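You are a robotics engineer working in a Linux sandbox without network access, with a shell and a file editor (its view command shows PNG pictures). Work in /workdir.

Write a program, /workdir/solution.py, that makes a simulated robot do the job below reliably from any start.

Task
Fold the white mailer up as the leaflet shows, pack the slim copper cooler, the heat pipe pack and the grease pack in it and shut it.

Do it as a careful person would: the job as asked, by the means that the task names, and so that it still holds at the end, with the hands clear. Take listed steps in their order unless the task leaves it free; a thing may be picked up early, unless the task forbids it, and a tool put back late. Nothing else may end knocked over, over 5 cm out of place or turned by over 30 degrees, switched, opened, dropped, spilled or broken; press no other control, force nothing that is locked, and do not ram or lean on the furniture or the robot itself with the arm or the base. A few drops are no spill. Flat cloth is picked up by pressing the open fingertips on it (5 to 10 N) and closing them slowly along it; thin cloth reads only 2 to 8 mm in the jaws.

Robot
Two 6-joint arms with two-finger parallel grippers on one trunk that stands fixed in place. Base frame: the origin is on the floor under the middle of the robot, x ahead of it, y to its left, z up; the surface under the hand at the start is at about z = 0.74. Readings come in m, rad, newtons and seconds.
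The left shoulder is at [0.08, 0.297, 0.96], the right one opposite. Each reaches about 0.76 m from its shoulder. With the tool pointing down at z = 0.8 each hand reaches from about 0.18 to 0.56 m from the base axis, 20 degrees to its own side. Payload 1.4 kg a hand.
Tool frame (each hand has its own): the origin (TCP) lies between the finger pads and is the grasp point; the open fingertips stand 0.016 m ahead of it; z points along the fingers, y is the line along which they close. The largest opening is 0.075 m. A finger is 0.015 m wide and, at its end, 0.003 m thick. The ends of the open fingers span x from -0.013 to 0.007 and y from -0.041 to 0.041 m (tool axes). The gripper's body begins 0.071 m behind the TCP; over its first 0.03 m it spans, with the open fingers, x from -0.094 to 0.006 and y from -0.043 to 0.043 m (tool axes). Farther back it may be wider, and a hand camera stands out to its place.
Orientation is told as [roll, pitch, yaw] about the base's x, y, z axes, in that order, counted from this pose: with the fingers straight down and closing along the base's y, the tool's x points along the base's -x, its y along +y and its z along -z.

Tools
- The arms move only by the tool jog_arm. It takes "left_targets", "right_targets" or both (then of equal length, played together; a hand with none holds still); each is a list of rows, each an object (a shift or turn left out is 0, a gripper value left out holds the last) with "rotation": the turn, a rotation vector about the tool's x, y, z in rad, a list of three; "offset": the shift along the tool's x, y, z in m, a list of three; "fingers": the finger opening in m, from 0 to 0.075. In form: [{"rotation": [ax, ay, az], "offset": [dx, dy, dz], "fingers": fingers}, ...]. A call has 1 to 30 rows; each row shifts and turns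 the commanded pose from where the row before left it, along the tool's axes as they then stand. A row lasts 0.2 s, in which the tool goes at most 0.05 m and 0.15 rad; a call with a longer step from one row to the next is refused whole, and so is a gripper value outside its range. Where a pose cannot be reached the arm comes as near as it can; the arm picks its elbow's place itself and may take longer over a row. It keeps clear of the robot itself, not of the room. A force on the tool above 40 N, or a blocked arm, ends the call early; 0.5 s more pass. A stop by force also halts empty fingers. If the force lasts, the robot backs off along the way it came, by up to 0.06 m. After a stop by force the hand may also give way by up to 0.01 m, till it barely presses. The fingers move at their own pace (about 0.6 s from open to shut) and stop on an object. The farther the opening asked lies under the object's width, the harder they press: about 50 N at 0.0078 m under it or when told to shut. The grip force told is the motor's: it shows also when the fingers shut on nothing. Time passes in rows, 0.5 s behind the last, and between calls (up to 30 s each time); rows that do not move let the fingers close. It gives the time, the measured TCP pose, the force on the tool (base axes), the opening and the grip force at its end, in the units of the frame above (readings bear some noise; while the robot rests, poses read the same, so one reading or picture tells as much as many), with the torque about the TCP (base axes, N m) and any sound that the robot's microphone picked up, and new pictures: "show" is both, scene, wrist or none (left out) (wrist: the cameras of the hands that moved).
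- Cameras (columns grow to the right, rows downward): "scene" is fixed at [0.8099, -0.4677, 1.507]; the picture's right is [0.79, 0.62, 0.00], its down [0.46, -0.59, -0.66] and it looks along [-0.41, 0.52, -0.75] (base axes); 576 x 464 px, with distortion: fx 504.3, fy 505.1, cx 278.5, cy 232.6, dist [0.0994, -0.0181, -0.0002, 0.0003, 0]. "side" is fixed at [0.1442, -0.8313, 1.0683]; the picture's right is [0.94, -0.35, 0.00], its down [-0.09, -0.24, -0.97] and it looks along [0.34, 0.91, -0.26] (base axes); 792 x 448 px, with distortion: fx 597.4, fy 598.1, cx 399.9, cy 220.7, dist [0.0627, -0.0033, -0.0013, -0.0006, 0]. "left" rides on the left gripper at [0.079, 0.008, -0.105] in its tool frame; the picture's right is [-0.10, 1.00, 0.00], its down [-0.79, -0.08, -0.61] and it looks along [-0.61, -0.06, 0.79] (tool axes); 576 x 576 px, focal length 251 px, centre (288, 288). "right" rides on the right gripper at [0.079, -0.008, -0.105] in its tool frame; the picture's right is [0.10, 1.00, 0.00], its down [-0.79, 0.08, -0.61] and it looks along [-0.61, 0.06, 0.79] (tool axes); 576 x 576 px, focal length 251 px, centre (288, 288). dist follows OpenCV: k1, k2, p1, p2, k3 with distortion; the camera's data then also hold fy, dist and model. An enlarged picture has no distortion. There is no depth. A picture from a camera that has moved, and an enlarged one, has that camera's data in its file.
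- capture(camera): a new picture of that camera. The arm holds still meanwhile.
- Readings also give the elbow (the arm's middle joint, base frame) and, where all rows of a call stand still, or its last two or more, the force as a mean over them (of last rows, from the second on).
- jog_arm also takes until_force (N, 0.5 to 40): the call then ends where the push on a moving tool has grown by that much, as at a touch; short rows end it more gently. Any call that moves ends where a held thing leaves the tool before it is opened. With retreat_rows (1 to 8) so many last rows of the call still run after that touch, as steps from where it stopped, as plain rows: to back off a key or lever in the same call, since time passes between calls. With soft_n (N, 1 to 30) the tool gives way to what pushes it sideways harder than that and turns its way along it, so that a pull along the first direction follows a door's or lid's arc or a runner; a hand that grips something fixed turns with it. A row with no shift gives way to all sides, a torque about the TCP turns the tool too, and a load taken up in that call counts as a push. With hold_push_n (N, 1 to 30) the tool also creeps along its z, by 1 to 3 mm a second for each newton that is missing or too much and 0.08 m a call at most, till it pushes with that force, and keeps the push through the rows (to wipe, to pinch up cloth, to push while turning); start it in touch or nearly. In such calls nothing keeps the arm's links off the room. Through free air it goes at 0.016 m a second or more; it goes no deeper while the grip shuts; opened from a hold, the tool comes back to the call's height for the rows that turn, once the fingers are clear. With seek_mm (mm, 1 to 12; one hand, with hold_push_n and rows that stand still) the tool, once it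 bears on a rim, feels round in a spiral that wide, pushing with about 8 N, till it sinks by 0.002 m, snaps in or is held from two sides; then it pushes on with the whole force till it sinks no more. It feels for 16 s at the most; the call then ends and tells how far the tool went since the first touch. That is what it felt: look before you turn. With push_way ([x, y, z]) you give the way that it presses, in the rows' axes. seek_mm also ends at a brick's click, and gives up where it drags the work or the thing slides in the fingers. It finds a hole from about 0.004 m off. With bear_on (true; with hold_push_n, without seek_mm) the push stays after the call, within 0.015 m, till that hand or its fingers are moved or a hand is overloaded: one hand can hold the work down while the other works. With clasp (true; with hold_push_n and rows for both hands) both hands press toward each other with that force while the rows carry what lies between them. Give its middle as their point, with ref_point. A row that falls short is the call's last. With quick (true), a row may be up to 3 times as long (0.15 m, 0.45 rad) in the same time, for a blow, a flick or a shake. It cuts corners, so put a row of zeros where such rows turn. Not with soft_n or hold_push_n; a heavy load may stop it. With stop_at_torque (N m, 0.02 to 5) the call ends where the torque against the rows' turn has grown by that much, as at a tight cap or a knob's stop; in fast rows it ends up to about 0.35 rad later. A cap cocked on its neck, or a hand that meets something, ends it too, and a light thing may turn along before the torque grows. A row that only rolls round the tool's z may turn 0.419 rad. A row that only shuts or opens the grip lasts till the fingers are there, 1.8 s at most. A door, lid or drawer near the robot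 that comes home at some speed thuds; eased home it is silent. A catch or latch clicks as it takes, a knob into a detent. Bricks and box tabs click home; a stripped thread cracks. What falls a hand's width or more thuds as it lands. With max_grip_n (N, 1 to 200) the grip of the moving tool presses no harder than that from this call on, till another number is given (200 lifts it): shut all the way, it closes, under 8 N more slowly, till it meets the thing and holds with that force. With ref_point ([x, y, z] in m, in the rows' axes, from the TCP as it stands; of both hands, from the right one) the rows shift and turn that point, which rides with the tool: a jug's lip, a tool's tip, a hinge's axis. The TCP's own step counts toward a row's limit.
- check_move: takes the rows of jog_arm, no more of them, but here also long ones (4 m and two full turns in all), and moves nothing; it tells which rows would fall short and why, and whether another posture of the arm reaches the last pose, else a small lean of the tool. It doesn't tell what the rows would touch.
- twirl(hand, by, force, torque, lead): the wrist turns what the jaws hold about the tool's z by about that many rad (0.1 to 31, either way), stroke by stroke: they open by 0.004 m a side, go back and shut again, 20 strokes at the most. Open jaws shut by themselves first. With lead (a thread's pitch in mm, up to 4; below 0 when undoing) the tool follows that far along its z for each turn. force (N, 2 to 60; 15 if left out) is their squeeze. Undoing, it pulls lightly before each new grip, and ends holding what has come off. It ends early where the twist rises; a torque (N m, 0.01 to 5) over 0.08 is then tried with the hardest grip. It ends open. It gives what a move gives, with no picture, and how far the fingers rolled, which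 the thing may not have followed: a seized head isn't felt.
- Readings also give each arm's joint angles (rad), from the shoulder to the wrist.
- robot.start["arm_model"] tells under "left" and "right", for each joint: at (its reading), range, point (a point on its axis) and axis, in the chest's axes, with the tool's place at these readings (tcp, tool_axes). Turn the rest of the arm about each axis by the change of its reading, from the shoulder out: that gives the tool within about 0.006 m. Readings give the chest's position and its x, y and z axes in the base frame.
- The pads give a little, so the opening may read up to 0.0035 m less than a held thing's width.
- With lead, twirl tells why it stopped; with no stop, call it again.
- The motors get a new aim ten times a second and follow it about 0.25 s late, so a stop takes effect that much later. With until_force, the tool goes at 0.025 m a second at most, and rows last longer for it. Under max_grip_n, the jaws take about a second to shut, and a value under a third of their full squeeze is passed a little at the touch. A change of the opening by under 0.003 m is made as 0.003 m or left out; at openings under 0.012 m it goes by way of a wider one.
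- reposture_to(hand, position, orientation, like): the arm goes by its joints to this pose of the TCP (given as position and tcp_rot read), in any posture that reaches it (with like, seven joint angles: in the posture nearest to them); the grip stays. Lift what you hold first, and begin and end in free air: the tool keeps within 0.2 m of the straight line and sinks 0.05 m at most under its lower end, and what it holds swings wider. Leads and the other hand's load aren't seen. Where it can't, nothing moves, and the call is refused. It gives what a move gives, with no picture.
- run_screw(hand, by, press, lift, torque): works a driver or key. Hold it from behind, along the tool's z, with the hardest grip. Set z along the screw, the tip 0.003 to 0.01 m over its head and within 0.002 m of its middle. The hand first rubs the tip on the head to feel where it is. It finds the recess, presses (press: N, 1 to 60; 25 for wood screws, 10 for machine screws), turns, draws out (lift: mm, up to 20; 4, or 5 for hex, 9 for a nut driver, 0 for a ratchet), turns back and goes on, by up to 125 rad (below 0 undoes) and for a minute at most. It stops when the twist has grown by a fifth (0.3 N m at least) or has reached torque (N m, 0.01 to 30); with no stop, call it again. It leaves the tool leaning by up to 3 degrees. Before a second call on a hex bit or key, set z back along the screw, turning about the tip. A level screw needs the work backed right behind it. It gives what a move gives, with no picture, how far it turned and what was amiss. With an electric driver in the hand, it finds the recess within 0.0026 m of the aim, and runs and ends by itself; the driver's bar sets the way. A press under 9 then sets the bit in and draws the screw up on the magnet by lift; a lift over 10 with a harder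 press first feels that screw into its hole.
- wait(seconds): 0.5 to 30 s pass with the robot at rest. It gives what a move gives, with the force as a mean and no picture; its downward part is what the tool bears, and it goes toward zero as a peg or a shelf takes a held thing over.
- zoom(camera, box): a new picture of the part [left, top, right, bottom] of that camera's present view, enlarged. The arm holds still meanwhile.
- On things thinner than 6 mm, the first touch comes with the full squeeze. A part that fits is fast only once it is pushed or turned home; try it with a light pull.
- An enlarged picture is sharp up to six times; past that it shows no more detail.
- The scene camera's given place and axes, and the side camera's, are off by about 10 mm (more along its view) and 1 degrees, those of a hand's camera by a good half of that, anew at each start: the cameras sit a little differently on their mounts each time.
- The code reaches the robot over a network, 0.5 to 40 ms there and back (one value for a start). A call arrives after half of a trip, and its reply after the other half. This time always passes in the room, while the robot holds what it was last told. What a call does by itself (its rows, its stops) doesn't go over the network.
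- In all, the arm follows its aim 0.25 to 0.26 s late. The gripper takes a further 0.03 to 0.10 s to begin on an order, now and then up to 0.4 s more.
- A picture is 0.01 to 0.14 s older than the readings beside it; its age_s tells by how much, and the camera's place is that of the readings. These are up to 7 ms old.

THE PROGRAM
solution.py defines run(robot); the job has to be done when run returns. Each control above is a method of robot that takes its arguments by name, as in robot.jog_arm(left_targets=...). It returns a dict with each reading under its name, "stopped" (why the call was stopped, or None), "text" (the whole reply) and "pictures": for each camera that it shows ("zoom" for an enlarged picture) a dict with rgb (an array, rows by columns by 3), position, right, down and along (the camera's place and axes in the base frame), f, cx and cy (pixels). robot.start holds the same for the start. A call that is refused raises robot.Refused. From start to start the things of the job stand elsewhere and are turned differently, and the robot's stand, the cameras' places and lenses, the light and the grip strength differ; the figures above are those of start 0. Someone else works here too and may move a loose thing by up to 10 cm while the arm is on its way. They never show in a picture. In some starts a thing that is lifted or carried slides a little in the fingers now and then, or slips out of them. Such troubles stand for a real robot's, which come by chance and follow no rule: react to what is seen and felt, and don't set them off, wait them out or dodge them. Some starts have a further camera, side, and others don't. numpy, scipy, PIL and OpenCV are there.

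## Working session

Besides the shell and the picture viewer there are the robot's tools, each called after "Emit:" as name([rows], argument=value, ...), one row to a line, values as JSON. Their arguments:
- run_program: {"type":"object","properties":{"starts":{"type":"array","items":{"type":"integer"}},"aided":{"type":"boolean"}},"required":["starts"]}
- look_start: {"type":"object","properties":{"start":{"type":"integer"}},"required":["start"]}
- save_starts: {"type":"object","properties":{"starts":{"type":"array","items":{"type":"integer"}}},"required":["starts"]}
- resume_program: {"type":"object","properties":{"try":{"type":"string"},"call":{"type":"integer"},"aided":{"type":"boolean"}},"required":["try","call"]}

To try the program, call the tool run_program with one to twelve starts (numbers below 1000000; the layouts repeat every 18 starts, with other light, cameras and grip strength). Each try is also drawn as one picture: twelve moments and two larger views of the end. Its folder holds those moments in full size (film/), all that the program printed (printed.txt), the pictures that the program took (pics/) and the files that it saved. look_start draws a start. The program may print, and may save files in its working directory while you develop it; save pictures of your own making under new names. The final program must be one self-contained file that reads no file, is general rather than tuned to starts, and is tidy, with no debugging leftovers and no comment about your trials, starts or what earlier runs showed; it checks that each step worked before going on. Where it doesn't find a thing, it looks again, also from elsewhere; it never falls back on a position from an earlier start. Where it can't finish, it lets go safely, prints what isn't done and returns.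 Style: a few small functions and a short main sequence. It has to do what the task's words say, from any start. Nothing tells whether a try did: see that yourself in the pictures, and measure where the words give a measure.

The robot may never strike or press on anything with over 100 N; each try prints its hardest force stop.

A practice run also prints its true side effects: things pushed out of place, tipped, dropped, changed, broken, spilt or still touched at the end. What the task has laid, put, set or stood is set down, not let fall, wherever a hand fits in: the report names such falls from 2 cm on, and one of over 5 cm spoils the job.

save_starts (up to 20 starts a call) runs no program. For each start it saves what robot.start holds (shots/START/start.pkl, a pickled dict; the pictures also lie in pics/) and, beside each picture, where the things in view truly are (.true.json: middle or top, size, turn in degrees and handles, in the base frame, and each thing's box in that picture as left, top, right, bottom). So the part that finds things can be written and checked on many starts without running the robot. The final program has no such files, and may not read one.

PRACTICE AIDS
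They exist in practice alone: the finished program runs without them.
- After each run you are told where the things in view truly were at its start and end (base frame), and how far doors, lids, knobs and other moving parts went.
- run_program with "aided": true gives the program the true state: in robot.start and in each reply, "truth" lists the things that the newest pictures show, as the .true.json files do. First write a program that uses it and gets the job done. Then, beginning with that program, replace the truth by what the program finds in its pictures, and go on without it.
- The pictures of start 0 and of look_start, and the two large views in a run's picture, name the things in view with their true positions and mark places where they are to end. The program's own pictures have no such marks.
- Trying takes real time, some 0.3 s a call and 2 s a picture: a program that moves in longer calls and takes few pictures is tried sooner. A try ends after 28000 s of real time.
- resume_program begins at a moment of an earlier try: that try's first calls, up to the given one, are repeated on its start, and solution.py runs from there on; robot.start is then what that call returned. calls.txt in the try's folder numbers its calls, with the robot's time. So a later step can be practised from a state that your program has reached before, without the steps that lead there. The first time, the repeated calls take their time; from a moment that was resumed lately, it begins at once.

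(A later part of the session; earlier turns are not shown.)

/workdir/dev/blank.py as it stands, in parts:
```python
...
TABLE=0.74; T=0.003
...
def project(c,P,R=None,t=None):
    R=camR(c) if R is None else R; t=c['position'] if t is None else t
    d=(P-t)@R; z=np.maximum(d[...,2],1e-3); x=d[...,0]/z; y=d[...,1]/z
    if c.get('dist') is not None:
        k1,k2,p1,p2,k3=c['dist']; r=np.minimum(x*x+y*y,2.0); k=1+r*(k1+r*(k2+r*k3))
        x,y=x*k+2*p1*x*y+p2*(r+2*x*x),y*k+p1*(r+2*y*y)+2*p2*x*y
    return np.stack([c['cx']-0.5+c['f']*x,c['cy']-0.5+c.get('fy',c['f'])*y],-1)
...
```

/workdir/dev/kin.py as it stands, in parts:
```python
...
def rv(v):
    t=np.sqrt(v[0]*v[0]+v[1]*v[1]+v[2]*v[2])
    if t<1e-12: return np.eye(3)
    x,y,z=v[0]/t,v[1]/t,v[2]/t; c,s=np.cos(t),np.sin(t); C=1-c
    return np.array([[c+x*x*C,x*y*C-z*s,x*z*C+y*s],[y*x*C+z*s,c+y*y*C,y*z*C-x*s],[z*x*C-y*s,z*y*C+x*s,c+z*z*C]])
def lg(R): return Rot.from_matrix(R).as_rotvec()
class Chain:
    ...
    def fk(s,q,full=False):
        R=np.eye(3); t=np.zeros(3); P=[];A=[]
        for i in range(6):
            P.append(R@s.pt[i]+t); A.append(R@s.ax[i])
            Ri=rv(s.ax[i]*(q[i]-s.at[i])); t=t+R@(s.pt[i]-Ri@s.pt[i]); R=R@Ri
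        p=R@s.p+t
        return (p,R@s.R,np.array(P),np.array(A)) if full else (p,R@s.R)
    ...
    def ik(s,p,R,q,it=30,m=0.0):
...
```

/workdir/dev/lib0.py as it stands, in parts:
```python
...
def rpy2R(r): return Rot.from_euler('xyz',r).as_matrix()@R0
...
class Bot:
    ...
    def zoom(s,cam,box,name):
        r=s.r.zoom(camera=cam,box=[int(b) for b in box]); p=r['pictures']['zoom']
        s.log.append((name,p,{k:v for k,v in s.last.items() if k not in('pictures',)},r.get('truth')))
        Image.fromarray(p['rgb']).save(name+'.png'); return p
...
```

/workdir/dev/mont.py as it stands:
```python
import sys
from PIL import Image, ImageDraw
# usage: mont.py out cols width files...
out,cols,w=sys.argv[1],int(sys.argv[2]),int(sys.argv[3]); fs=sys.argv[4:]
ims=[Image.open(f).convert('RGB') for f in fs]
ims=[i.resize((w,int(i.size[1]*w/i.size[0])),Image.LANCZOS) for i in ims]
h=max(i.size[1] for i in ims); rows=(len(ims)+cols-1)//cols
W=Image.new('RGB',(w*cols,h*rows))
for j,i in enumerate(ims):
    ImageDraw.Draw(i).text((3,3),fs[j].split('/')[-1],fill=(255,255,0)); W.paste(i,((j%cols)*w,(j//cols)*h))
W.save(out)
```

View /workdir/pics/m2.png

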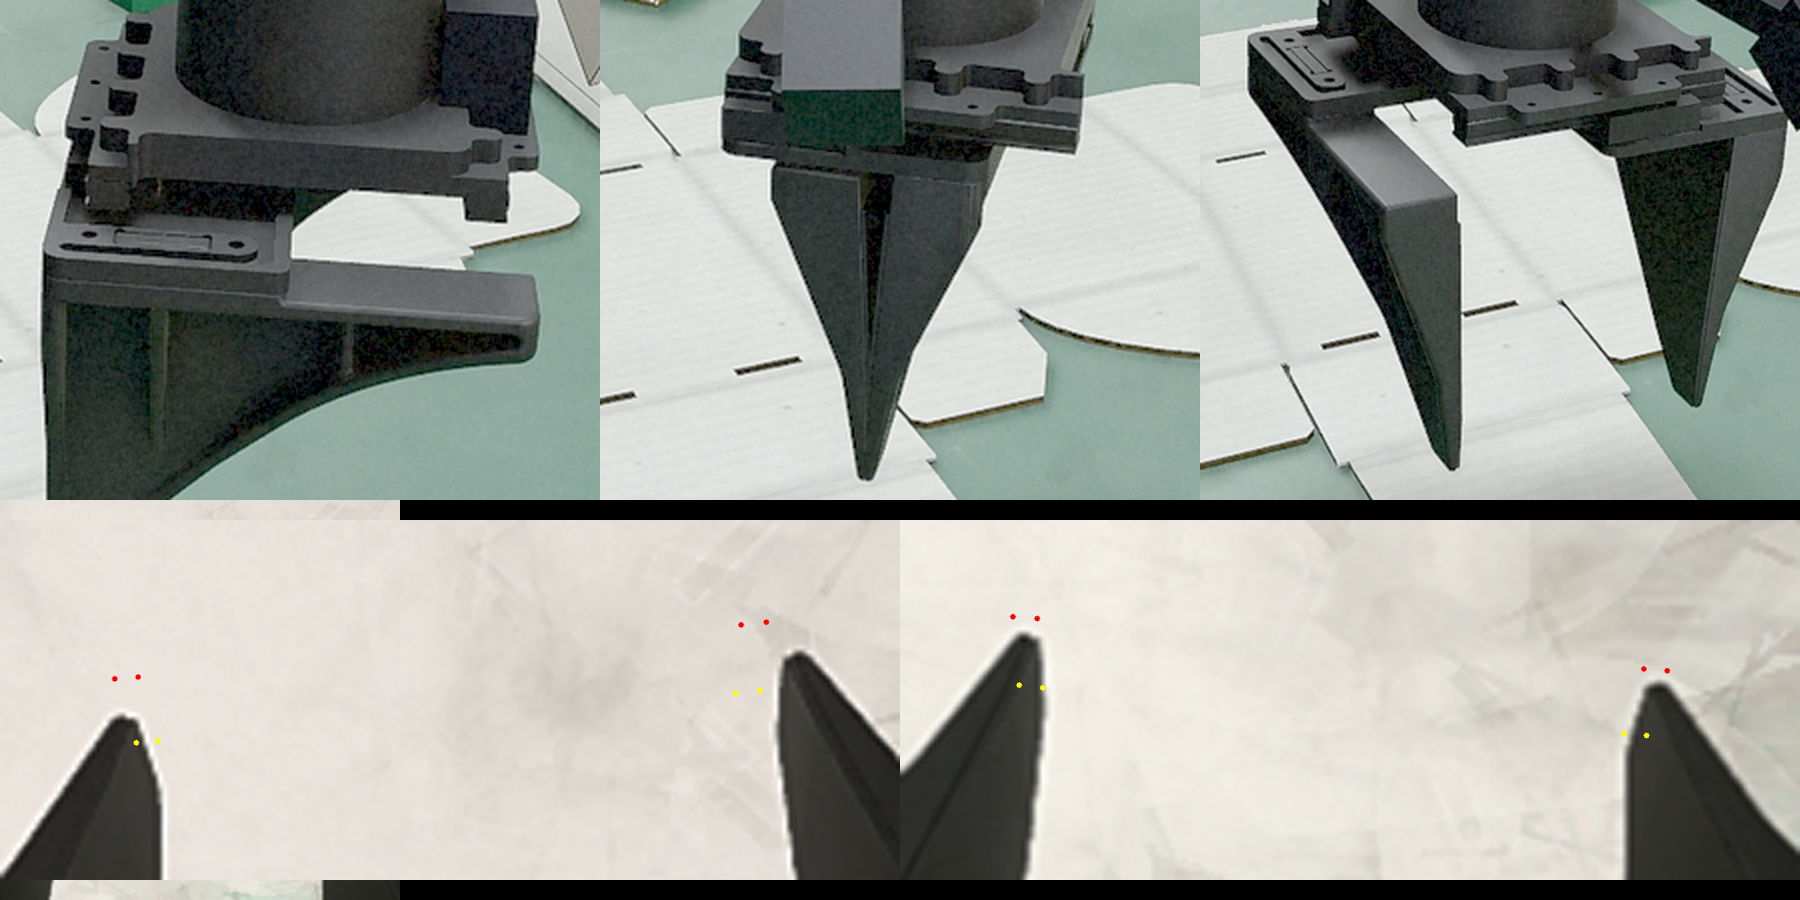

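```bash
cd /workdir; cat > dev/ctl.py <<'EOF'
import sys,pickle
import numpy as np, cv2
from PIL import Image
from kin import *
from blank import project,camR,TABLE
from lib0 import rpy2R
np.set_printoptions(precision=1,suppress=True,linewidth=200)
PLAY=np.radians([0.35,1.3,0.9,1.2,1.1,1.0])
TIP=np.array([0.001,0,0.016])
def unit(v): v=np.array(v,float); return v/np.linalg.norm(v)
def frame(z,x):
    z=unit(z); x=unit(np.array(x,float)-z*(z@np.array(x,float))); return np.stack([x,np.cross(z,x),z],1)
class Arm(Chain):
    def __init__(s,name,start):
        Chain.__init__(s,start['arm_model'][name],np.array([0,0,0.96])); s.name=name
        s.lim=s.lim+np.radians([[3,-3],[3,-3],[3,-3],[5,-5],[5,-5],[3,-3]])
        s.err=np.zeros(17); s.read(start); s.aim=s.q.copy(); s.cmd=s.fk(s.aim); s.grip=start[name+'_grip_width']
    def read(s,r):
        s.q=np.array(r[s.name+'_joint angles'])[J]; s.width=r[s.name+'_grip_width']; s.force=np.array(r[s.name+'_ft_force'])
    def sag(s,q):
        p,R,P,A=s.fk(q,True); c=p+R@[-.044,0,-.09]; d=np.zeros(6)
        for i in(3,4): d[i]=0.075*A[i]@np.cross(c-P[i],[0,0,-1.])
        return d
    def true(s,q=None,e=None):
        q=s.q if q is None else q; e=s.err if e is None else e
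        p,R=s.fk(q+e[:6]+s.sag(q)); B=rv([e[9],e[10],0])
        return B@(p-s.pt[0])+s.pt[0]+e[6:9],B@R
    def solve(s,p,R,q):
        e=s.err; B=rv([e[9],e[10],0]); d=e[:6]+s.sag(q); lim=s.lim; s.lim=lim+d[:,None]
        q2,miss=s.ik(B.T@(p-e[6:9]-s.pt[0])+s.pt[0],B.T@R,q+d); s.lim=lim
        return q2-e[:6]-s.sag(q2-d),miss
    def rows(s,qs,grips,comp=1.0):
        side=np.clip((s.aim-s.q)/PLAY,-1,1); last=s.q; out=[]
        for q,g in zip(qs,grips):
            side=np.clip(side+(q-last)/0.003,-1,1); last=q; s.aim=q+PLAY*side*comp; out.append(s.row(s.aim,g))
        return out
    def row(s,aim,g=None):
        p,R=s.fk(aim); p0,R0=s.cmd; s.cmd=(p,R); s.aim=aim
        row={'offset':(R0.T@(p-p0)).tolist(),'rotation':lg(R0.T@R).tolist()}
        if g is not None: row['fingers']=s.grip=float(g)
        return row
class Bot:
    def __init__(s,robot):
        s.r=robot; s.last=dict(robot.start); s.log=[]; s.k=0
        st=robot.start if 'arm_model' in robot.start else None
        s.L=Arm('left',st); s.R=Arm('right',st); s.arms={'left':s.L,'right':s.R}
        s.M=np.eye(3); s.o=np.zeros(3); s.goal={}
    def send(s,rows,**kw):
        rows={h:[dict(offset=(np.array(r['offset'])).tolist(),rotation=r['rotation'],**({'fingers':r['fingers']} if 'fingers' in r else {})) for r in v] for h,v in rows.items()}
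        n=len(next(iter(rows.values())))
        for i in range(0,n,30):
            r=s.r.jog_arm(**{h+'_targets':v[i:i+30] for h,v in rows.items()},**kw); s.last.update(r)
            for a in s.arms.values(): a.read(r)
            if r['stopped']: print('STOPPED',r['stopped'])
            for line in r['text'].split('\n'):
                if not line.startswith(('left','right','clock','chest')): print('   MSG',line[:200])
        return r
    def tip(s,h,off=TIP):
        p,R=s.arms[h].true(); return s.M.T@(p+R@off-s.o)*1e3
    def go(s,v=20,settle=0,tag='',kw={},**t):
        """t[hand]=list of (point mm, R, grip[, offset]) in the mailer frame"""
        n=None; P={}
        for h,w in t.items():
            a=s.arms[h]; w=w if isinstance(w,list) else [w]; P[h]=w
        K=len(next(iter(P.values()))); Q={h:[] for h in P}; G={h:[] for h in P}
        cur={h:s.goal.get(h) or s.arms[h].true() for h in P}; q={h:s.arms[h].q for h in P}
        for k in range(K):
            n=1; seg={}
            for h,w in P.items():
                pt,R,g=w[k][:3]; off=np.array(w[k][3]) if len(w[k])>3 else TIP
                R=s.M@R; p1=s.o+s.M@np.array(pt)/1e3; p0=cur[h][0]+cur[h][1]@off; d=lg(cur[h][1].T@R)
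                seg[h]=(p0,p1,cur[h][1],d,off,g); cur[h]=(p1-R@off,R)
                n=max(n,int(np.ceil(np.linalg.norm(p1-p0)*1e3/v)),int(np.ceil(np.linalg.norm(d)/0.085)))
            for h,(p0,p1,R0,d,off,g) in seg.items():
                for i in range(1,n+1):
                    R=R0@rv(d*i/n); q[h],miss=s.arms[h].solve(p0+(p1-p0)*i/n-R@off,R,q[h]); Q[h].append(q[h]); G[h].append(g)
                if miss>1e-3: print('   UNREACHABLE',h,k,miss,np.degrees(q[h]))
        rows={}
        for h in P:
            a=s.arms[h]
            if h in s.goal: a.q=s.gq[h] if s.pressing.get(h) else a.q
            rows[h]=a.rows(Q[h]+Q[h][-1:],G[h]+G[h][-1:]); s.goal[h]=cur[h]; s.gq[h]=Q[h][-1]
        m=[max(int(np.ceil(max(np.linalg.norm(rows[h][i]['offset'])/0.048,np.linalg.norm(rows[h][i]['rotation'])/0.145))) for h in rows) for i in range(len(rows[h]))]
        rows={h:[x for r,k in zip(v_,m) for x in split(r,max(k,1))] for h,v_ in rows.items()}
        s.send(rows,**kw)
        for _ in range(settle):
            rows={}
            for h in P:
                a=s.arms[h]; e=s.gq[h]-a.q; lead=a.aim-a.q
                aim=np.where(abs(e)<0.0015,a.q+0.7*lead,np.where(e*lead>0,a.aim+e,s.gq[h]+PLAY*np.sign(e)*0.85))
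                rows[h]=split(a.row(aim),2)
            s.send(rows)
        for h,w in P.items():
            off=np.array(w[-1][3]) if len(w[-1])>3 else TIP; a=s.arms[h]
            print(tag,h[0],np.array(w[-1][0],float),'err',s.tip(h,off)-w[-1][0],'F',s.M.T@a.force,'q',np.degrees(a.q).round(),'w %.1f t %.0f'%(a.width*1e3,s.last['clock']))
    gq={}; pressing={'left':1,'right':1}
    def note(s,name,p,r):
        s.log.append((name,p,{k:v for k,v in s.last.items() if k not in('pictures','arm_model')},r.get('truth')))
        Image.fromarray(p['rgb']).save(name+'.png'); o={t['name'][13:]:t['now'] for t in r.get('truth',[]) if 'now' in t}
        m=[t for t in r.get('truth',[]) if t['name']=='white mailer']; sh=lambda n:''.join(w[0] for w in n.split()).upper()
        print('  >>',name,' '.join(f'{sh(k)}={v:.0f}' if abs(v)>5 else f'{sh(k)}={v:.1f}' for k,v in sorted(o.items()) if abs(v)>0.25),'|',*[(t['centre'],t['yaw'],t['tilt']) for t in m]); return o
    def look(s,cam,pt=None,half=100):
        s.k+=1; name=f'e{s.k:02d}'
        if pt is None: r=s.r.capture(camera=cam); return s.note(name,r['pictures'][cam],r)
        if cam in s.arms:
            p,R=s.arms[cam].true(); sg=1 if cam=='left' else -1
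            c=dict(position=p+R@[.079,.008*sg,-.105],right=R@[-.1*sg,1,0],down=R@[-.79,-.08*sg,-.61],along=R@[-.61,-.06*sg,.79],f=251,cx=288,cy=288); H=W=576
        else: c=s.r.start['pictures'][cam]; H,W=c['rgb'].shape[:2]
        P=s.o+s.M@np.array(pt)/1e3; u,v=project(c,P); k=c['f']*half/1e3/((P-c['position'])@c['along'])
        r=s.r.zoom(camera=cam,box=[int(max(0,u-k)),int(max(0,v-k)),int(min(W,u+k)),int(min(H,v+k))]); return s.note(name,r['pictures']['zoom'],r)
    def save(s): pickle.dump(s.log,open('log.pkl','wb')); sys.stdout.flush()
def split(r,k):
    d=np.array(r['rotation'])/k; return [dict(r,offset=(rv(d*i).T@np.array(r['offset'])/k).tolist(),rotation=d.tolist()) for i in range(k)]
def setup4(robot):
    sys.stdout=open('out.txt','w'); b=Bot(robot); c=pickle.load(open('/workdir/dev/cal4.pkl','rb'))
    for h in b.arms: b.arms[h].err=c[h]
    x,y,a=pickle.load(open('/workdir/dev/poses.pkl','rb'))[4]; b.M=rv([0,0,a]); b.o=np.array([x,y,TABLE]); return b
EOF
cat > dev/cal4.py <<'EOF'
import sys; sys.path.insert(0,'/workdir/dev')
from ctl import *
from scipy.optimize import least_squares
np.set_printoptions(precision=2,suppress=True,linewidth=220)
for s in (13,5,4):
  res=pickle.load(open('dev/cal.pkl','rb'))[s]; d=pickle.load(open(f'shots/{s}/start.pkl','rb'))
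  L=pickle.load(open(f'runs/005_start{s}/log.pkl','rb')); out={}
  for h in('left','right'):
    a=Arm(h,d); D=[r for r in res if r[0]==h and r[9]>90]; qs=[np.array(r[3][h+'_joint angles'])[J] for r in D]
    mt=[]
    for r in D:
        p,R=np.array(r[3][h+'_position']),rpy2R(r[3][h+'_tcp_rot']); mt.append((R.T@(r[4]-p),R.T@r[5]))
    mp=np.mean([m[0] for m in mt],0); mR=Rot.from_matrix([m[1] for m in mt]).mean().as_matrix()
    cs=[c for n,c,_,_ in L if n.startswith(h)]; med=np.percentile(np.stack([c['rgb'].max(2) for c in cs]),70,axis=0).astype('f4')
    big=cv2.resize(med[230:330,190:390],None,fx=8,fy=8,interpolation=cv2.INTER_CUBIC)<(np.median(med[230:250,190:390])+45)/2
    tips=[]
    for x0 in(0,800):
        ys,xs=np.nonzero(big[:,x0:x0+800]); top=ys.min(); tips.append([(xs[ys<top+6].mean()+x0+.5)/8+190-.5,top/8+230-.5])
    tips=np.array(tips)
    def f(x,raw=False):
        o=[]; cp=mp+x[11:14]; cR=mR@rv(x[14:17])
        for q,r in zip(qs,D):
            p,R=a.true(q,x); t=p+R@cp; Rc=R@cR; tip=cR.T@([0,0,.016]-cp)
            o.append(np.r_[((t+Rc@tip)-(r[6]+r[7]@tip))*1e3,np.degrees(lg(r[7].T@Rc))*3])
        u=project(cs[0],np.array([[x[17]+.0055,-.039,.0155],[x[17]+.0055,.039,.0155]]),cR,cp)-tips
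        if raw: return np.array(o),u
        return np.r_[np.ravel(o),u.ravel()*3,x[:6]/np.radians([1,1,1,4,2,2]),x[6:9]/.015,x[9:11]/.01,x[11:14]/.005,x[14:17]/.015,x[17]/.002]
    x=least_squares(f,np.zeros(18),loss='soft_l1').x; e,u=f(x,True)
    print(s,h,np.sqrt((e**2).mean(0)),u.ravel(),'\n   off',np.degrees(x[:6]),'base',x[6:9]*1e3,np.degrees(x[9:11]),'cam',x[11:14]*1e3,np.degrees(x[14:17]),x[17]*1e3)
    out[h]=x[:17]
pickle.dump(out,open('dev/cal4.pkl','wb'))
EOF
python3 dev/cal4.py
```

```text
13 left [1.14 0.77 0.85 0.69 0.76 0.63] [ 0.22  0.03 -0.14 -0.1 ] 
   off [-0.16 -0.07  0.94 -2.04  0.26 -2.12] base [-5.28 -2.65 -0.96] [ 0.21 -0.81] cam [ 0.16 -8.31  3.42] [ 0.67 -0.09 -0.07] -0.025604701464668565
13 right [1.56 1.5  1.12 1.28 1.12 1.32] [ 0.16 -0.02 -0.11 -0.02] 
   off [-0.11  0.06  0.67  1.29 -0.68  1.75] base [ 8.98 -1.62 -2.53] [ 0.27 -0.63] cam [-9.72  3.26  4.08] [ 0.28 -1.    0.38] 0.7085494844534558
5 left [1.55 1.02 0.9  0.87 0.83 0.99] [ 0.09 -0.06 -0.15  0.02] 
   off [ 0.16 -0.03  0.22  4.09 -0.78 -0.47] base [17.91  5.47 -3.43] [-0.04 -0.17] cam [-6.29 -0.12  8.02] [-0.75  0.13  0.1 ] 0.06593580443064243
5 right [1.31 0.95 0.86 0.7  0.78 0.95] [-0.03 -0.03 -0.06  0.03] 
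   off [-0.1   0.2   0.26 -4.06 -0.37  3.85] base [-14.85  -4.88   2.59] [-0.25 -0.24] cam [ 0.22 -0.03 -9.94] [ 0.15 -0.14 -0.01] 1.0429287025463352
4 left [1.36 1.03 0.83 0.98 0.82 1.24] [ 0.11 -0.16 -0.26  0.09] 
   off [ 0.24 -0.52  1.04  2.69 -0.61 -1.45] base [16.96  2.63 -0.74] [0.22 0.12] cam [-4.2  -1.45  9.77] [ 0.54 -0.54  0.44] 0.2173078033957102
4 right [1.2  1.12 1.05 0.84 1.08 0.81] [ 0.06 -0.03 -0.05  0.01] 
   off [-0.13 -0.06  1.51  1.38 -0.96 -0.81] base [12.26 -1.96  0.26] [-0.55 -0.63] cam [-1.77  0.49  0.94] [ 0.25 -0.03  0.4 ] 0.06337341414495769
```

```bash
cd /workdir; cat > solution.py <<'EOF'
import sys; sys.path.insert(0,'/workdir/dev')
from ctl import *
def run(robot):
    b=setup4(robot); d=np.radians
    RL=frame([0.35,0,-1],[0,-1,0])
    al=d(30); R=frame([-np.cos(al),0,-np.sin(al)],[0,-1,0]); LO=[.001,-.039,.016]
    b.go(v=40,left=([-60,0,100],RL,0.0),right=([250,-5,100],R,0.075,LO),settle=1)
    b.go(left=([-60,0,10],RL,0.0),right=([250,-5,10],R,0.075,LO),settle=2)
    b.go(left=([-60,0,-20],RL,0.0),right=([245,-5,-4],R,0.075,LO))
    b.look('right',[236,-5,0],25)
    for x in (235,228,220):
        b.go(right=([x,-5,-4],R,0.075,LO)); b.look('right',[236,-5,0],25)
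    for x,z in ((220,4),(220,10),(220,16),(215,25)):
        b.go(right=([x,-5,z],R,0.075,LO)); b.look('right',[236,-5,z],25)
    b.save()
EOF
cat > dev/show.sh <<'EOF'
#!/bin/bash
# show.sh cols width
cd /workdir; d=$(ls -dt runs/* | head -1); cd $d; cut -c1-170 out.txt | tail -${3:-80}; python3 ../../dev/mont.py /workdir/pics/m.png ${1:-4} ${2:-400} $(ls e??.png | tail -${4:-30})
EOF
chmod +x dev/show.sh
```

```text
(no output)
```

Emit:
run_program(starts=[4], aided=true)

```text
start 4: the program ran to its end; ended at 17 s after 21 calls; force stops 0; side effects: parcel is still touched; picture: runs/007_start4/film.png
truly, at the start (base frame, m): white mailer middle [0.359, 0.013, 0.741], turned -90.0 degrees; slim copper cooler middle [0.464, 0.322, 0.748], turned 128.0 degrees; white mailer inside top [0.363, 0.013, 0.743], turned -90.0 degrees; heat pipe pack middle [0.448, -0.297, 0.748], turned -32.0 degrees; grease pack middle [0.633, 0.233, 0.748], turned -173.0 degrees; white mailer right outer wall middle [0.358, -0.115, 0.741], turned to -0.0 degrees (shut 90.0, open 0.0); white mailer right front ear middle [0.269, -0.101, 0.741], turned to -0.0 degrees (shut 90.0, open 0.0); white mailer right wall top middle [0.358, -0.152, 0.741], turned to 0.0 degrees (shut 90.0, open 0.0); white mailer right inner wall middle [0.358, -0.189, 0.741], turned to 0.0 degrees (shut 90.0, open 0.0); white mailer right back ear middle [0.448, -0.103, 0.741], turned to 0.0 degrees (shut 90.0, open 0.0); white mailer front wall middle [0.269, 0.014, 0.741], turned to 0.0 degrees (shut 90.0, open 0.0); white mailer back wall middle [0.45, 0.012, 0.741], turned to -0.0 degrees (shut 90.0, open 0.0); white mailer right lid wing middle [0.538, -0.096, 0.741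], turned to 0.0 degrees (shut 90.0, open 0.0); white mailer left front ear middle [0.271, 0.129, 0.741], turned to -0.0 degrees (shut 90.0, open 0.0); white mailer lid middle [0.539, 0.011, 0.741], turned to -0.0 degrees (shut 90.0, open 0.0); white mailer left outer wall middle [0.361, 0.14, 0.741], turned to -0.0 degrees (shut 90.0, open 0.0)
truly, at the end (base frame, m): white mailer middle [0.359, 0.013, 0.741], turned -90.0 degrees; slim copper cooler middle [0.464, 0.322, 0.748], turned 128.0 degrees; white mailer inside top [0.363, 0.013, 0.743], turned -90.0 degrees; heat pipe pack middle [0.45, -0.268, 0.748], turned -33.0 degrees; grease pack middle [0.633, 0.233, 0.748], turned -173.0 degrees; white mailer left outer wall middle [0.361, 0.14, 0.741], turned to 0.0 degrees (shut 90.0, open 0.0); white mailer right inner wall middle [0.358, -0.189, 0.742], turned to 0.0 degrees (shut 90.0, open 0.0); white mailer right wall top middle [0.358, -0.152, 0.742], turned to 0.0 degrees (shut 90.0, open 0.0); white mailer left back ear middle [0.45, 0.127, 0.741], turned to 0.0 degrees (shut 90.0, open 0.0); white mailer left wall top middle [0.361, 0.178, 0.741], turned to -0.0 degrees (shut 90.0, open 0.0); white mailer right outer wall middle [0.358, -0.115, 0.742], turned to 0.0 degrees (shut 90.0, open 0.0); white mailer left front ear middle [0.271, 0.129, 0.742], turned to 0.0 degrees (shut 90.0, open 0.0); white mailer back wall middle [0.45, 0.012, 0.741], turned to 0.0 degrees (shut 90.0, open 0.0); white mailer front wall middle [0.269, 0.014, 0.742], turned to 0.0 degrees (shut 90.0, open 0.0); white mailer left inner wall middle [0.361, 0.214, 0.741], turned to -0.0 degrees (shut 90.0, open 0.0); white mailer right front ear middle [0.269, -0.101, 0.742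], turned to 0.0 degrees (shut 90.0, open 0.0)
truly, parts that move: white mailer right outer wall turns from 90 (shut) to 0 (open) degrees: -0 at the start, -0 to -0 on the way, 0 at the end; white mailer right front ear turns from 90 (shut) to 0 (open) degrees: -0 at the start, -0 to -0 on the way, 0 at the end; white mailer right wall top turns from 90 (shut) to 0 (open) degrees: 0 at the start, 0 to 0 on the way, 0 at the end; white mailer right inner wall turns from 90 (shut) to 0 (open) degrees: 0 at the start, 0 to 0 on the way, 0 at the end; white mailer right back ear turns from 90 (shut) to 0 (open) degrees: 0 at the start, 0 to 0 on the way, 0 at the end; white mailer front wall turns from 90 (shut) to 0 (open) degrees: 0 at the start, 0 to 0 on the way, 0 at the end; white mailer back wall turns from 90 (shut) to 0 (open) degrees: -0 at the start, -0 to -0 on the way, 0 at the end; white mailer right lid wing turns from 90 (shut) to 0 (open) degrees: 0 at the start, 0 to 0 on the way, 0 at the end
```

```bash
/workdir/dev/show.sh 4 400
```

```text
 l [-60.   0. 100.] err [3.5 3.7 2.9] F [-3.1 -7.7 -0.3] q [ 27.  26. 103.  38.  73.  30.] w 0.0 t 4
 r [250.  -5. 100.] err [-1.   1.   1.7] F [-1.4 -1.9 -2.4] q [-13.  32. 107.  59.  32. -24.] w 75.0 t 4
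 l [-60.   0.  10.] err [0.4 0.1 0.8] F [-2.4 -5.6  1.4] q [ 27.  37. 110.  20.  73.  29.] w 0.0 t 8
 r [250.  -5.  10.] err [-0.3 -1.  -1.3] F [-3.4 -5.   1.8] q [-13.  46. 111.  42.  33. -23.] w 75.0 t 8
 l [-60.   0. -20.] err [ 2.2 -0.7 20.8] F [-2.7 -0.9 16.8] q [ 27.  39. 111.  18.  72.  29.] w 0.0 t 9
 r [245.  -5.  -4.] err [-1.5  0.9  9.7] F [ 3.7 -0.2  7.7] q [-12.  47. 111.  40.  31. -21.] w 74.7 t 9
  >> e01  | ([0.359, 0.013, 0.741], -90.0, 0)
 r [235.  -5.  -4.] err [-3.6  1.5 11.1] F [6.  3.9 2.3] q [-10.  46. 112.  36.  29. -18.] w 74.7 t 10
  >> e02  | ([0.359, 0.013, 0.741], -90.0, 0)
 r [228.  -5.  -4.] err [-3.6  1.9 10.9] F [6.5 4.3 1.2] q [ -9.  46. 114.  34.  29. -16.] w 74.7 t 11
  >> e03  | ([0.359, 0.013, 0.741], -90.0, 0)
 r [220.  -5.  -4.] err [-2.8  2.9 10.8] F [6.  5.1 1.2] q [ -8.  45. 115.  30.  29. -13.] w 74.7 t 12
  >> e04  | ([0.359, 0.013, 0.741], -90.0, 0)
 r [220.  -5.   4.] err [-4.7 -3.1  4. ] F [ 3.5  5.3 -5.2] q [ -8.  45. 115.  31.  29. -13.] w 75.0 t 13
  >> e05  | ([0.359, 0.013, 0.741], -90.0, 0)
 r [220.  -5.  10.] err [-4.6 -3.9  3.1] F [ 4.   5.  -5.2] q [ -8.  44. 116.  32.  29. -13.] w 75.0 t 15
  >> e06  | ([0.359, 0.013, 0.741], -90.0, 0)
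 r [220.  -5.  16.] err [-4.7 -4.6  3. ] F [ 1.6  3.2 -5.6] q [ -8.  43. 116.  33.  29. -13.] w 75.0 t 16
  >> e07  | ([0.359, 0.013, 0.741], -90.0, 0)
 r [215.  -5.  25.] err [-3.3 -0.5  3.1] F [ 3.6  4.9 -4.9] q [ -7.  41. 116.  33.  29. -12.] w 75.0 t 17
  >> e08  | ([0.359, 0.013, 0.741], -90.0, 0)
```

View /workdir/pics/m.png

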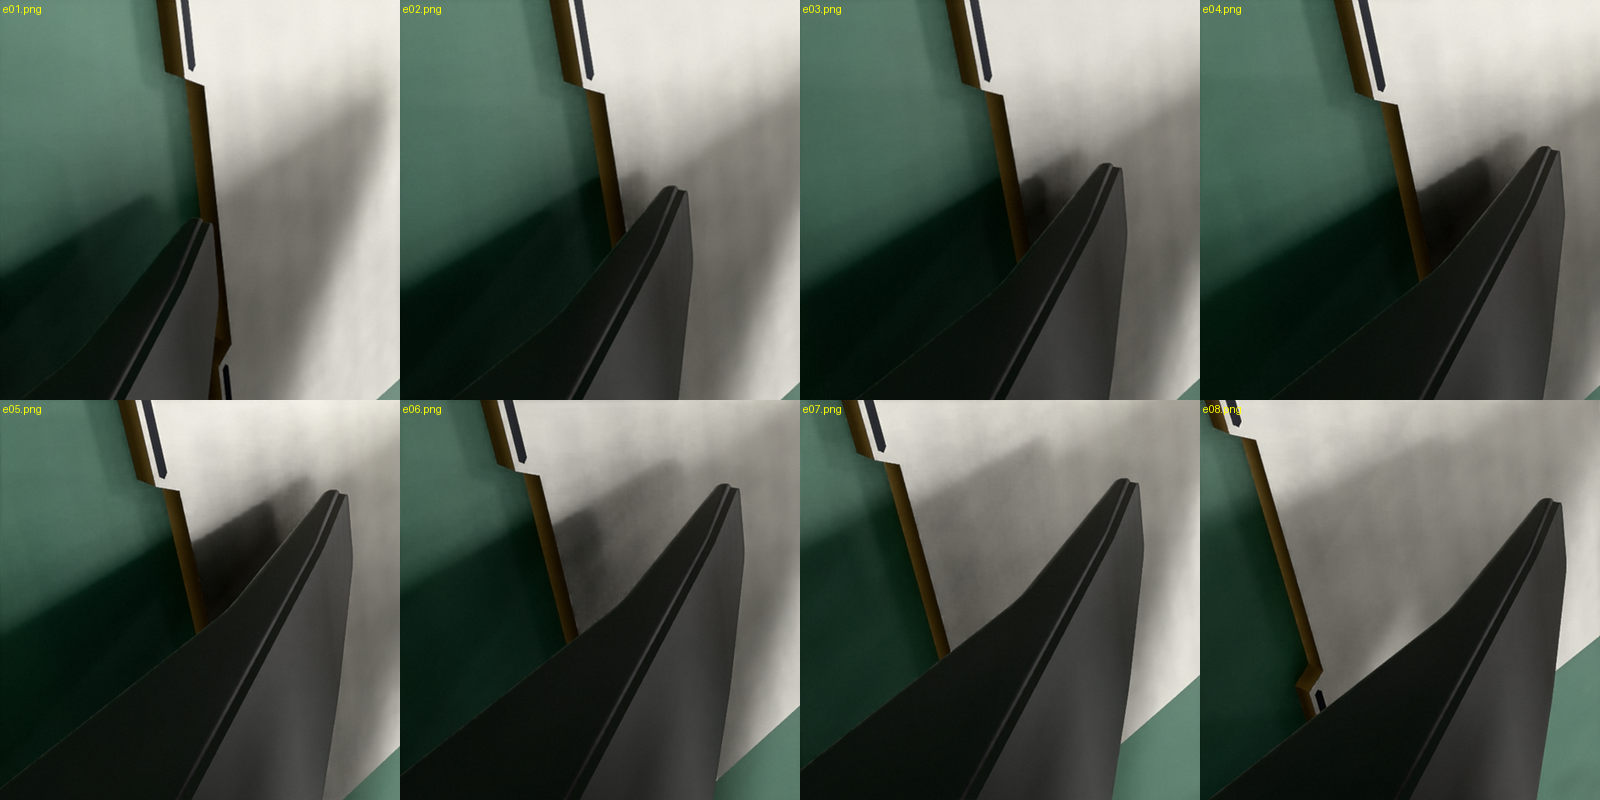

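```bash
cd /workdir; cat > solution.py <<'EOF'
import sys; sys.path.insert(0,'/workdir/dev')
from ctl import *
def run(robot):
    b=setup4(robot); d=np.radians
    RL=frame([0.35,0,-1],[0,-1,0])
    al=d(42); R=frame([-np.cos(al),0,-np.sin(al)],[0,-1,0]); LO=[.001,-.039,.016]
    b.go(v=40,left=([-60,0,100],RL,0.0),right=([250,-5,100],R,0.075,LO))
    b.go(left=([-60,0,10],RL,0.0),right=([250,-5,10],R,0.075,LO),settle=1)
    b.go(left=([-60,0,-20],RL,0.0),right=([246,-5,-4],R,0.075,LO))
    b.look('right',[236,-5,0],20)
    for x in (235,228,220):
        b.go(right=([x,-5,-3],R,0.075,LO)); b.look('right',[236,-5,0],20)
    for x,z in ((222,2),(222,6),(222,10),(222,14),(222,18),(222,22),(220,28),(218,35)):
        b.go(right=([x,-5,z],R,0.075,LO)); b.look('right',[236,-5,z],20)
    b.save()
EOF
```

```text
(no output)
```

Emit:
run_program(starts=[4], aided=true)

```text
start 4: the program ran to its end; ended at 19 s after 27 calls; force stops 0; side effects: parcel is still touched; picture: runs/008_start4/film.png
truly, at the start (base frame, m): white mailer middle [0.359, 0.013, 0.741], turned -90.0 degrees; slim copper cooler middle [0.464, 0.322, 0.748], turned 128.0 degrees; white mailer inside top [0.363, 0.013, 0.743], turned -90.0 degrees; heat pipe pack middle [0.448, -0.297, 0.748], turned -32.0 degrees; grease pack middle [0.633, 0.233, 0.748], turned -173.0 degrees; white mailer right outer wall middle [0.358, -0.115, 0.741], turned to -0.0 degrees (shut 90.0, open 0.0); white mailer right front ear middle [0.269, -0.101, 0.741], turned to -0.0 degrees (shut 90.0, open 0.0); white mailer right wall top middle [0.358, -0.152, 0.741], turned to 0.0 degrees (shut 90.0, open 0.0); white mailer right inner wall middle [0.358, -0.189, 0.741], turned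 to 0.0 degrees (shut 90.0, open 0.0); white mailer right back ear middle [0.448, -0.103, 0.741], turned to 0.0 degrees (shut 90.0, open 0.0); white mailer front wall middle [0.269, 0.014, 0.741], turned to 0.0 degrees (shut 90.0, open 0.0); white mailer back wall middle [0.45, 0.012, 0.741], turned to -0.0 degrees (shut 90.0, open 0.0); white mailer right lid wing middle [0.538, -0.096, 0.741], turned to 0.0 degrees (shut 90.0, open 0.0); white mailer left front ear middle [0.271, 0.129, 0.741], turned to -0.0 degrees (shut 90.0, open 0.0); white mailer lid middle [0.539, 0.011, 0.741], turned to -0.0 degrees (shut 90.0, open 0.0); white mailer left outer wall middle [0.361, 0.14, 0.741], turned to -0.0 degrees (shut 90.0, open 0.0)
truly, at the end (base frame, m): white mailer middle [0.359, 0.013, 0.741], turned -90.0 degrees; slim copper cooler middle [0.464, 0.322, 0.748], turned 128.0 degrees; white mailer inside top [0.363, 0.013, 0.743], turned -90.0 degrees; heat pipe pack middle [0.448, -0.297, 0.748], turned -32.0 degrees; grease pack middle [0.633, 0.233, 0.748], turned -173.0 degrees; white mailer left outer wall middle [0.361, 0.14, 0.741], turned to 0.0 degrees (shut 90.0, open 0.0); white mailer right inner wall middle [0.358, -0.189, 0.742], turned to -0.0 degrees (shut 90.0, open 0.0); white mailer right wall top middle [0.358, -0.152, 0.742], turned to 0.0 degrees (shut 90.0, open 0.0); white mailer left wall top middle [0.361, 0.178, 0.741], turned to -0.0 degrees (shut 90.0, open 0.0); white mailer left front ear middle [0.271, 0.129, 0.741], turned to 0.0 degrees (shut 90.0, open 0.0); white mailer left back ear middle [0.45, 0.127, 0.741], turned to 0.0 degrees (shut 90.0, open 0.0); white mailer right outer wall middle [0.358, -0.115, 0.741], turned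 to -0.0 degrees (shut 90.0, open 0.0); white mailer front wall middle [0.269, 0.014, 0.741], turned to 0.0 degrees (shut 90.0, open 0.0); white mailer back wall middle [0.45, 0.012, 0.741], turned to 0.0 degrees (shut 90.0, open 0.0); white mailer left inner wall middle [0.361, 0.214, 0.741], turned to -0.0 degrees (shut 90.0, open 0.0); white mailer right front ear middle [0.269, -0.101, 0.742], turned to -0.0 degrees (shut 90.0, open 0.0)
truly, parts that move: white mailer right outer wall turns from 90 (shut) to 0 (open) degrees: -0 at the start, -0 to -0 on the way, -0 at the end; white mailer right front ear turns from 90 (shut) to 0 (open) degrees: -0 at the start, -0 to -0 on the way, -0 at the end; white mailer right wall top turns from 90 (shut) to 0 (open) degrees: 0 at the start, 0 to 0 on the way, 0 at the end; white mailer right inner wall turns from 90 (shut) to 0 (open) degrees: 0 at the start, 0 to 0 on the way, -0 at the end; white mailer right back ear turns from 90 (shut) to 0 (open) degrees: 0 at the start, 0 to 0 on the way, -0 at the end; white mailer front wall turns from 90 (shut) to 0 (open) degrees: 0 at the start, 0 to 0 on the way, 0 at the end; white mailer back wall turns from 90 (shut) to 0 (open) degrees: -0 at the start, -0 to -0 on the way, 0 at the end; white mailer right lid wing turns from 90 (shut) to 0 (open) degrees: 0 at the start, 0 to 0 on the way, 0 at the end
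```

```bash
/workdir/dev/show.sh 4 350
```

```text
 l [-60.   0. 100.] err [ 0.7 -4.1 -1.5] F [-4.  -6.7  0.8] q [ 27.  25. 105.  37.  73.  30.] w 0.0 t 3
 r [250.  -5. 100.] err [ 0.5  0.5 -2. ] F [-2.6 -5.   0.7] q [ -8.  25. 111.  50.  43. -10.] w 75.0 t 3
 l [-60.   0.  10.] err [-0.2 -4.2 -0.6] F [-1.9 -6.4  0.9] q [ 27.  37. 111.  20.  73.  30.] w 0.0 t 6
 r [250.  -5.  10.] err [0.3 2.1 0. ] F [-0.7 -1.6 -0.8] q [ -8.  38. 116.  32.  43. -10.] w 75.0 t 6
 l [-60.   0. -20.] err [ 0.9 -4.  20.5] F [-4.  -2.9 17.3] q [ 27.  39. 111.  19.  72.  30.] w 0.0 t 7
 r [246.  -5.  -4.] err [ 0.2 -0.9  3.3] F [4.1 1.4 8.9] q [ -7.  40. 117.  29.  43.  -9.] w 74.9 t 7
  >> e01  | ([0.359, 0.013, 0.741], -90.0, 0)
 r [235.  -5.  -3.] err [3.5 1.7 3.2] F [6.4 4.1 0.5] q [ -6.  39. 117.  27.  43.  -6.] w 75.0 t 8
  >> e02  | ([0.359, 0.013, 0.741], -90.0, 0)
 r [228.  -5.  -3.] err [6.9 3.1 3.3] F [9.2 5.7 0.8] q [ -5.  39. 118.  25.  43.  -5.] w 75.0 t 9
  >> e03  | ([0.359, 0.013, 0.741], -90.0, 0)
 r [220.  -5.  -3.] err [13.7  4.5  3.8] F [11.   4.5  2.4] q [ -4.  37. 119.  23.  44.  -3.] w 75.0 t 10
  >> e04  | ([0.359, 0.013, 0.741], -90.0, 0)
 r [222.  -5.   2.] err [12.8  2.9 -0.9] F [ 5.4  2.8 -2.6] q [ -4.  37. 119.  24.  44.  -3.] w 75.0 t 12
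  >> e05  | ([0.359, 0.013, 0.741], -90.0, 0)
 r [222.  -5.   6.] err [12.9  2.5 -4.4] F [ 4.5  1.8 -4.2] q [ -4.  37. 119.  24.  44.  -4.] w 75.0 t 13
  >> e06  | ([0.359, 0.013, 0.741], -90.0, 0)
 r [222.  -5.  10.] err [12.3  0.6 -6.5] F [ 4.1  0.6 -4. ] q [ -4.  37. 119.  25.  44.  -4.] w 75.0 t 14
  >> e07  | ([0.359, 0.013, 0.741], -90.0, 0)
 r [222.  -5.  14.] err [ 4.6 -0.5 -2.9] F [ 0.   0.  -4.2] q [ -4.  36. 119.  26.  42.  -4.] w 75.0 t 15
  >> e08  | ([0.359, 0.013, 0.741], -90.0, 0)
 r [222.  -5.  18.] err [ 3.7 -1.1 -2.3] F [ 0.1  0.  -4.8] q [ -3.  35. 119.  27.  42.  -4.] w 75.0 t 16
  >> e09  | ([0.359, 0.013, 0.741], -90.0, 0)
 r [222.  -5.  22.] err [ 3.6 -1.6 -2.6] F [ 0.9  0.7 -4.9] q [ -3.  35. 119.  28.  42.  -4.] w 75.0 t 17
  >> e10  | ([0.359, 0.013, 0.741], -90.0, 0)
 r [220.  -5.  28.] err [-0.4 -2.3 -0.9] F [ 0.6 -0.6 -4.1] q [ -2.  33. 119.  28.  42.  -3.] w 75.0 t 18
  >> e11  | ([0.359, 0.013, 0.741], -90.0, 0)
 r [218.  -5.  35.] err [ 0.8 -1.6 -1.5] F [ 0.7 -0.5 -5. ] q [ -2.  32. 118.  30.  42.  -2.] w 75.0 t 19
  >> e12  | ([0.359, 0.013, 0.741], -90.0, 0)
```

View /workdir/pics/m.png

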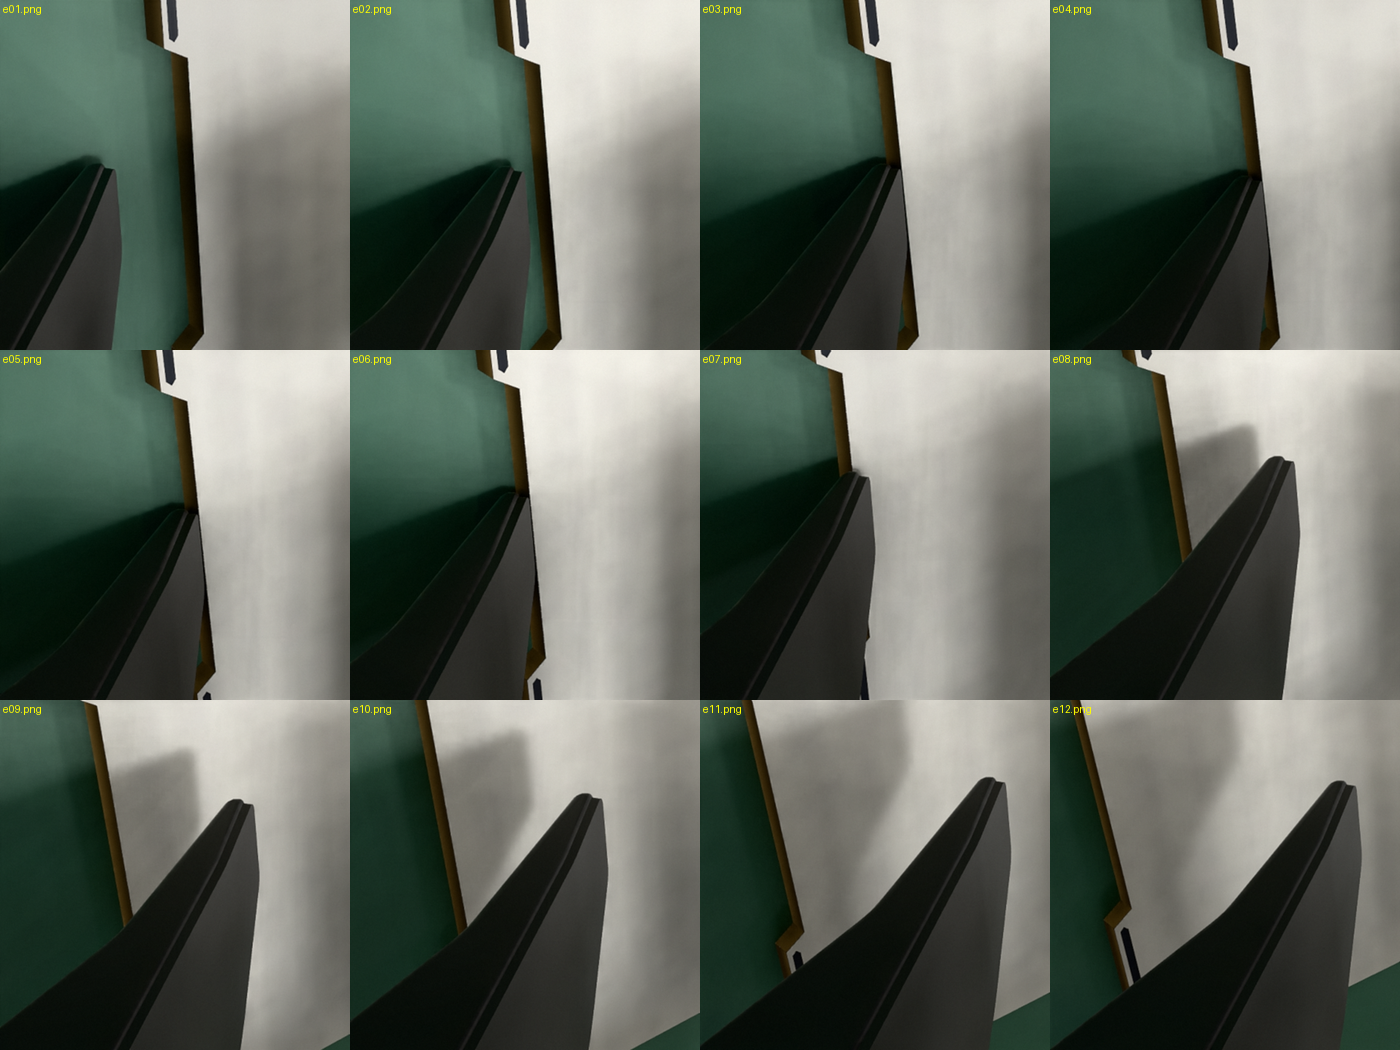

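```bash
cd /workdir; cat > solution.py <<'EOF'
import sys; sys.path.insert(0,'/workdir/dev')
from ctl import *
def run(robot):
    b=setup4(robot); d=np.radians
    RL=frame([0.35,0,-1],[0,-1,0])
    al=d(75); R=frame([-np.cos(al),0,-np.sin(al)],[0,-1,0]); LO=[.001,-.038,.016]
    b.go(v=40,left=([-60,0,100],RL,0.0),right=([250,-5,100],R,0.075,LO))
    b.go(left=([-60,0,10],RL,0.0),right=([245,-5,10],R,0.075,LO),settle=1)
    b.go(left=([-60,0,-20],RL,0.0),right=([243,-5,-4],R,0.075,LO))
    for x in (218,):
        b.go(v=8,right=([x,-5,-3],R,0.075,LO)); b.look('right',[236,-5,0],20)
    for x,z in ((218,6),(218,10),(218,14),(218,18),(218,22),(216,28),(214,35)):
        b.go(right=([x,-5,z],R,0.075,LO)); b.look('right',[236,-5,z-5],20)
    b.save()
EOF
```

```text
(no output)
```

Emit:
run_program(starts=[4], aided=true)

```text
start 4: the program ran to its end; ended at 17 s after 20 calls; force stops 0; side effects: parcel is still touched; parcel right inner is still touched; picture: runs/009_start4/film.png
truly, at the start (base frame, m): white mailer middle [0.359, 0.013, 0.741], turned -90.0 degrees; slim copper cooler middle [0.464, 0.322, 0.748], turned 128.0 degrees; white mailer inside top [0.363, 0.013, 0.743], turned -90.0 degrees; heat pipe pack middle [0.448, -0.297, 0.748], turned -32.0 degrees; grease pack middle [0.633, 0.233, 0.748], turned -173.0 degrees; white mailer right outer wall middle [0.358, -0.115, 0.741], turned to -0.0 degrees (shut 90.0, open 0.0); white mailer right front ear middle [0.269, -0.101, 0.741], turned to -0.0 degrees (shut 90.0, open 0.0); white mailer right wall top middle [0.358, -0.152, 0.741], turned to 0.0 degrees (shut 90.0, open 0.0); white mailer right inner wall middle [0.358, -0.189, 0.741], turned to 0.0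 degrees (shut 90.0, open 0.0); white mailer right back ear middle [0.448, -0.103, 0.741], turned to 0.0 degrees (shut 90.0, open 0.0); white mailer front wall middle [0.269, 0.014, 0.741], turned to 0.0 degrees (shut 90.0, open 0.0); white mailer back wall middle [0.45, 0.012, 0.741], turned to -0.0 degrees (shut 90.0, open 0.0); white mailer right lid wing middle [0.538, -0.096, 0.741], turned to 0.0 degrees (shut 90.0, open 0.0); white mailer left front ear middle [0.271, 0.129, 0.741], turned to -0.0 degrees (shut 90.0, open 0.0); white mailer lid middle [0.539, 0.011, 0.741], turned to -0.0 degrees (shut 90.0, open 0.0); white mailer left outer wall middle [0.361, 0.14, 0.741], turned to -0.0 degrees (shut 90.0, open 0.0)
truly, at the end (base frame, m): white mailer middle [0.359, 0.013, 0.741], turned -90.0 degrees; slim copper cooler middle [0.464, 0.322, 0.748], turned 128.0 degrees; white mailer inside top [0.363, 0.013, 0.743], turned -90.0 degrees; heat pipe pack middle [0.448, -0.297, 0.748], turned -32.0 degrees; grease pack middle [0.633, 0.233, 0.748], turned -173.0 degrees; white mailer right inner wall middle [0.358, -0.186, 0.762], turned to 5.1 degrees (shut 90.0, open 0.0); white mailer right wall top middle [0.358, -0.151, 0.751], turned to 5.6 degrees (shut 90.0, open 0.0); white mailer left outer wall middle [0.361, 0.14, 0.742], turned to 0.0 degrees (shut 90.0, open 0.0); white mailer right outer wall middle [0.358, -0.114, 0.746], turned to 7.6 degrees (shut 90.0, open 0.0); white mailer left wall top middle [0.361, 0.178, 0.742], turned to -0.0 degrees (shut 90.0, open 0.0); white mailer left front ear middle [0.271, 0.129, 0.742], turned to 0.0 degrees (shut 90.0, open 0.0); white mailer left back ear middle [0.45, 0.127, 0.742], turned to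 0.0 degrees (shut 90.0, open 0.0); white mailer front wall middle [0.269, 0.014, 0.742], turned to 0.0 degrees (shut 90.0, open 0.0); white mailer back wall middle [0.45, 0.012, 0.741], turned to 0.0 degrees (shut 90.0, open 0.0); white mailer right front ear middle [0.269, -0.101, 0.742], turned to 0.0 degrees (shut 90.0, open 0.0); white mailer right back ear middle [0.448, -0.103, 0.742], turned to 0.0 degrees (shut 90.0, open 0.0)
truly, parts that move: white mailer right outer wall turns from 90 (shut) to 0 (open) degrees: -0 at the start, -0 to 7.6 on the way, 7.6 at the end; white mailer right front ear turns from 90 (shut) to 0 (open) degrees: -0 at the start, -0 to -0 on the way, 0 at the end; white mailer right wall top turns from 90 (shut) to 0 (open) degrees: 0 at the start, 0 to 5.6 on the way, 5.6 at the end; white mailer right inner wall turns from 90 (shut) to 0 (open) degrees: 0 at the start, 0 to 5.1 on the way, 5.1 at the end; white mailer right back ear turns from 90 (shut) to 0 (open) degrees: 0 at the start, 0 to 0 on the way, 0 at the end; white mailer front wall turns from 90 (shut) to 0 (open) degrees: 0 at the start, 0 to 0 on the way, 0 at the end; white mailer back wall turns from 90 (shut) to 0 (open) degrees: -0 at the start, -0 to -0 on the way, 0 at the end; white mailer right lid wing turns from 90 (shut) to 0 (open) degrees: 0 at the start, 0 to 0 on the way, 0 at the end
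```

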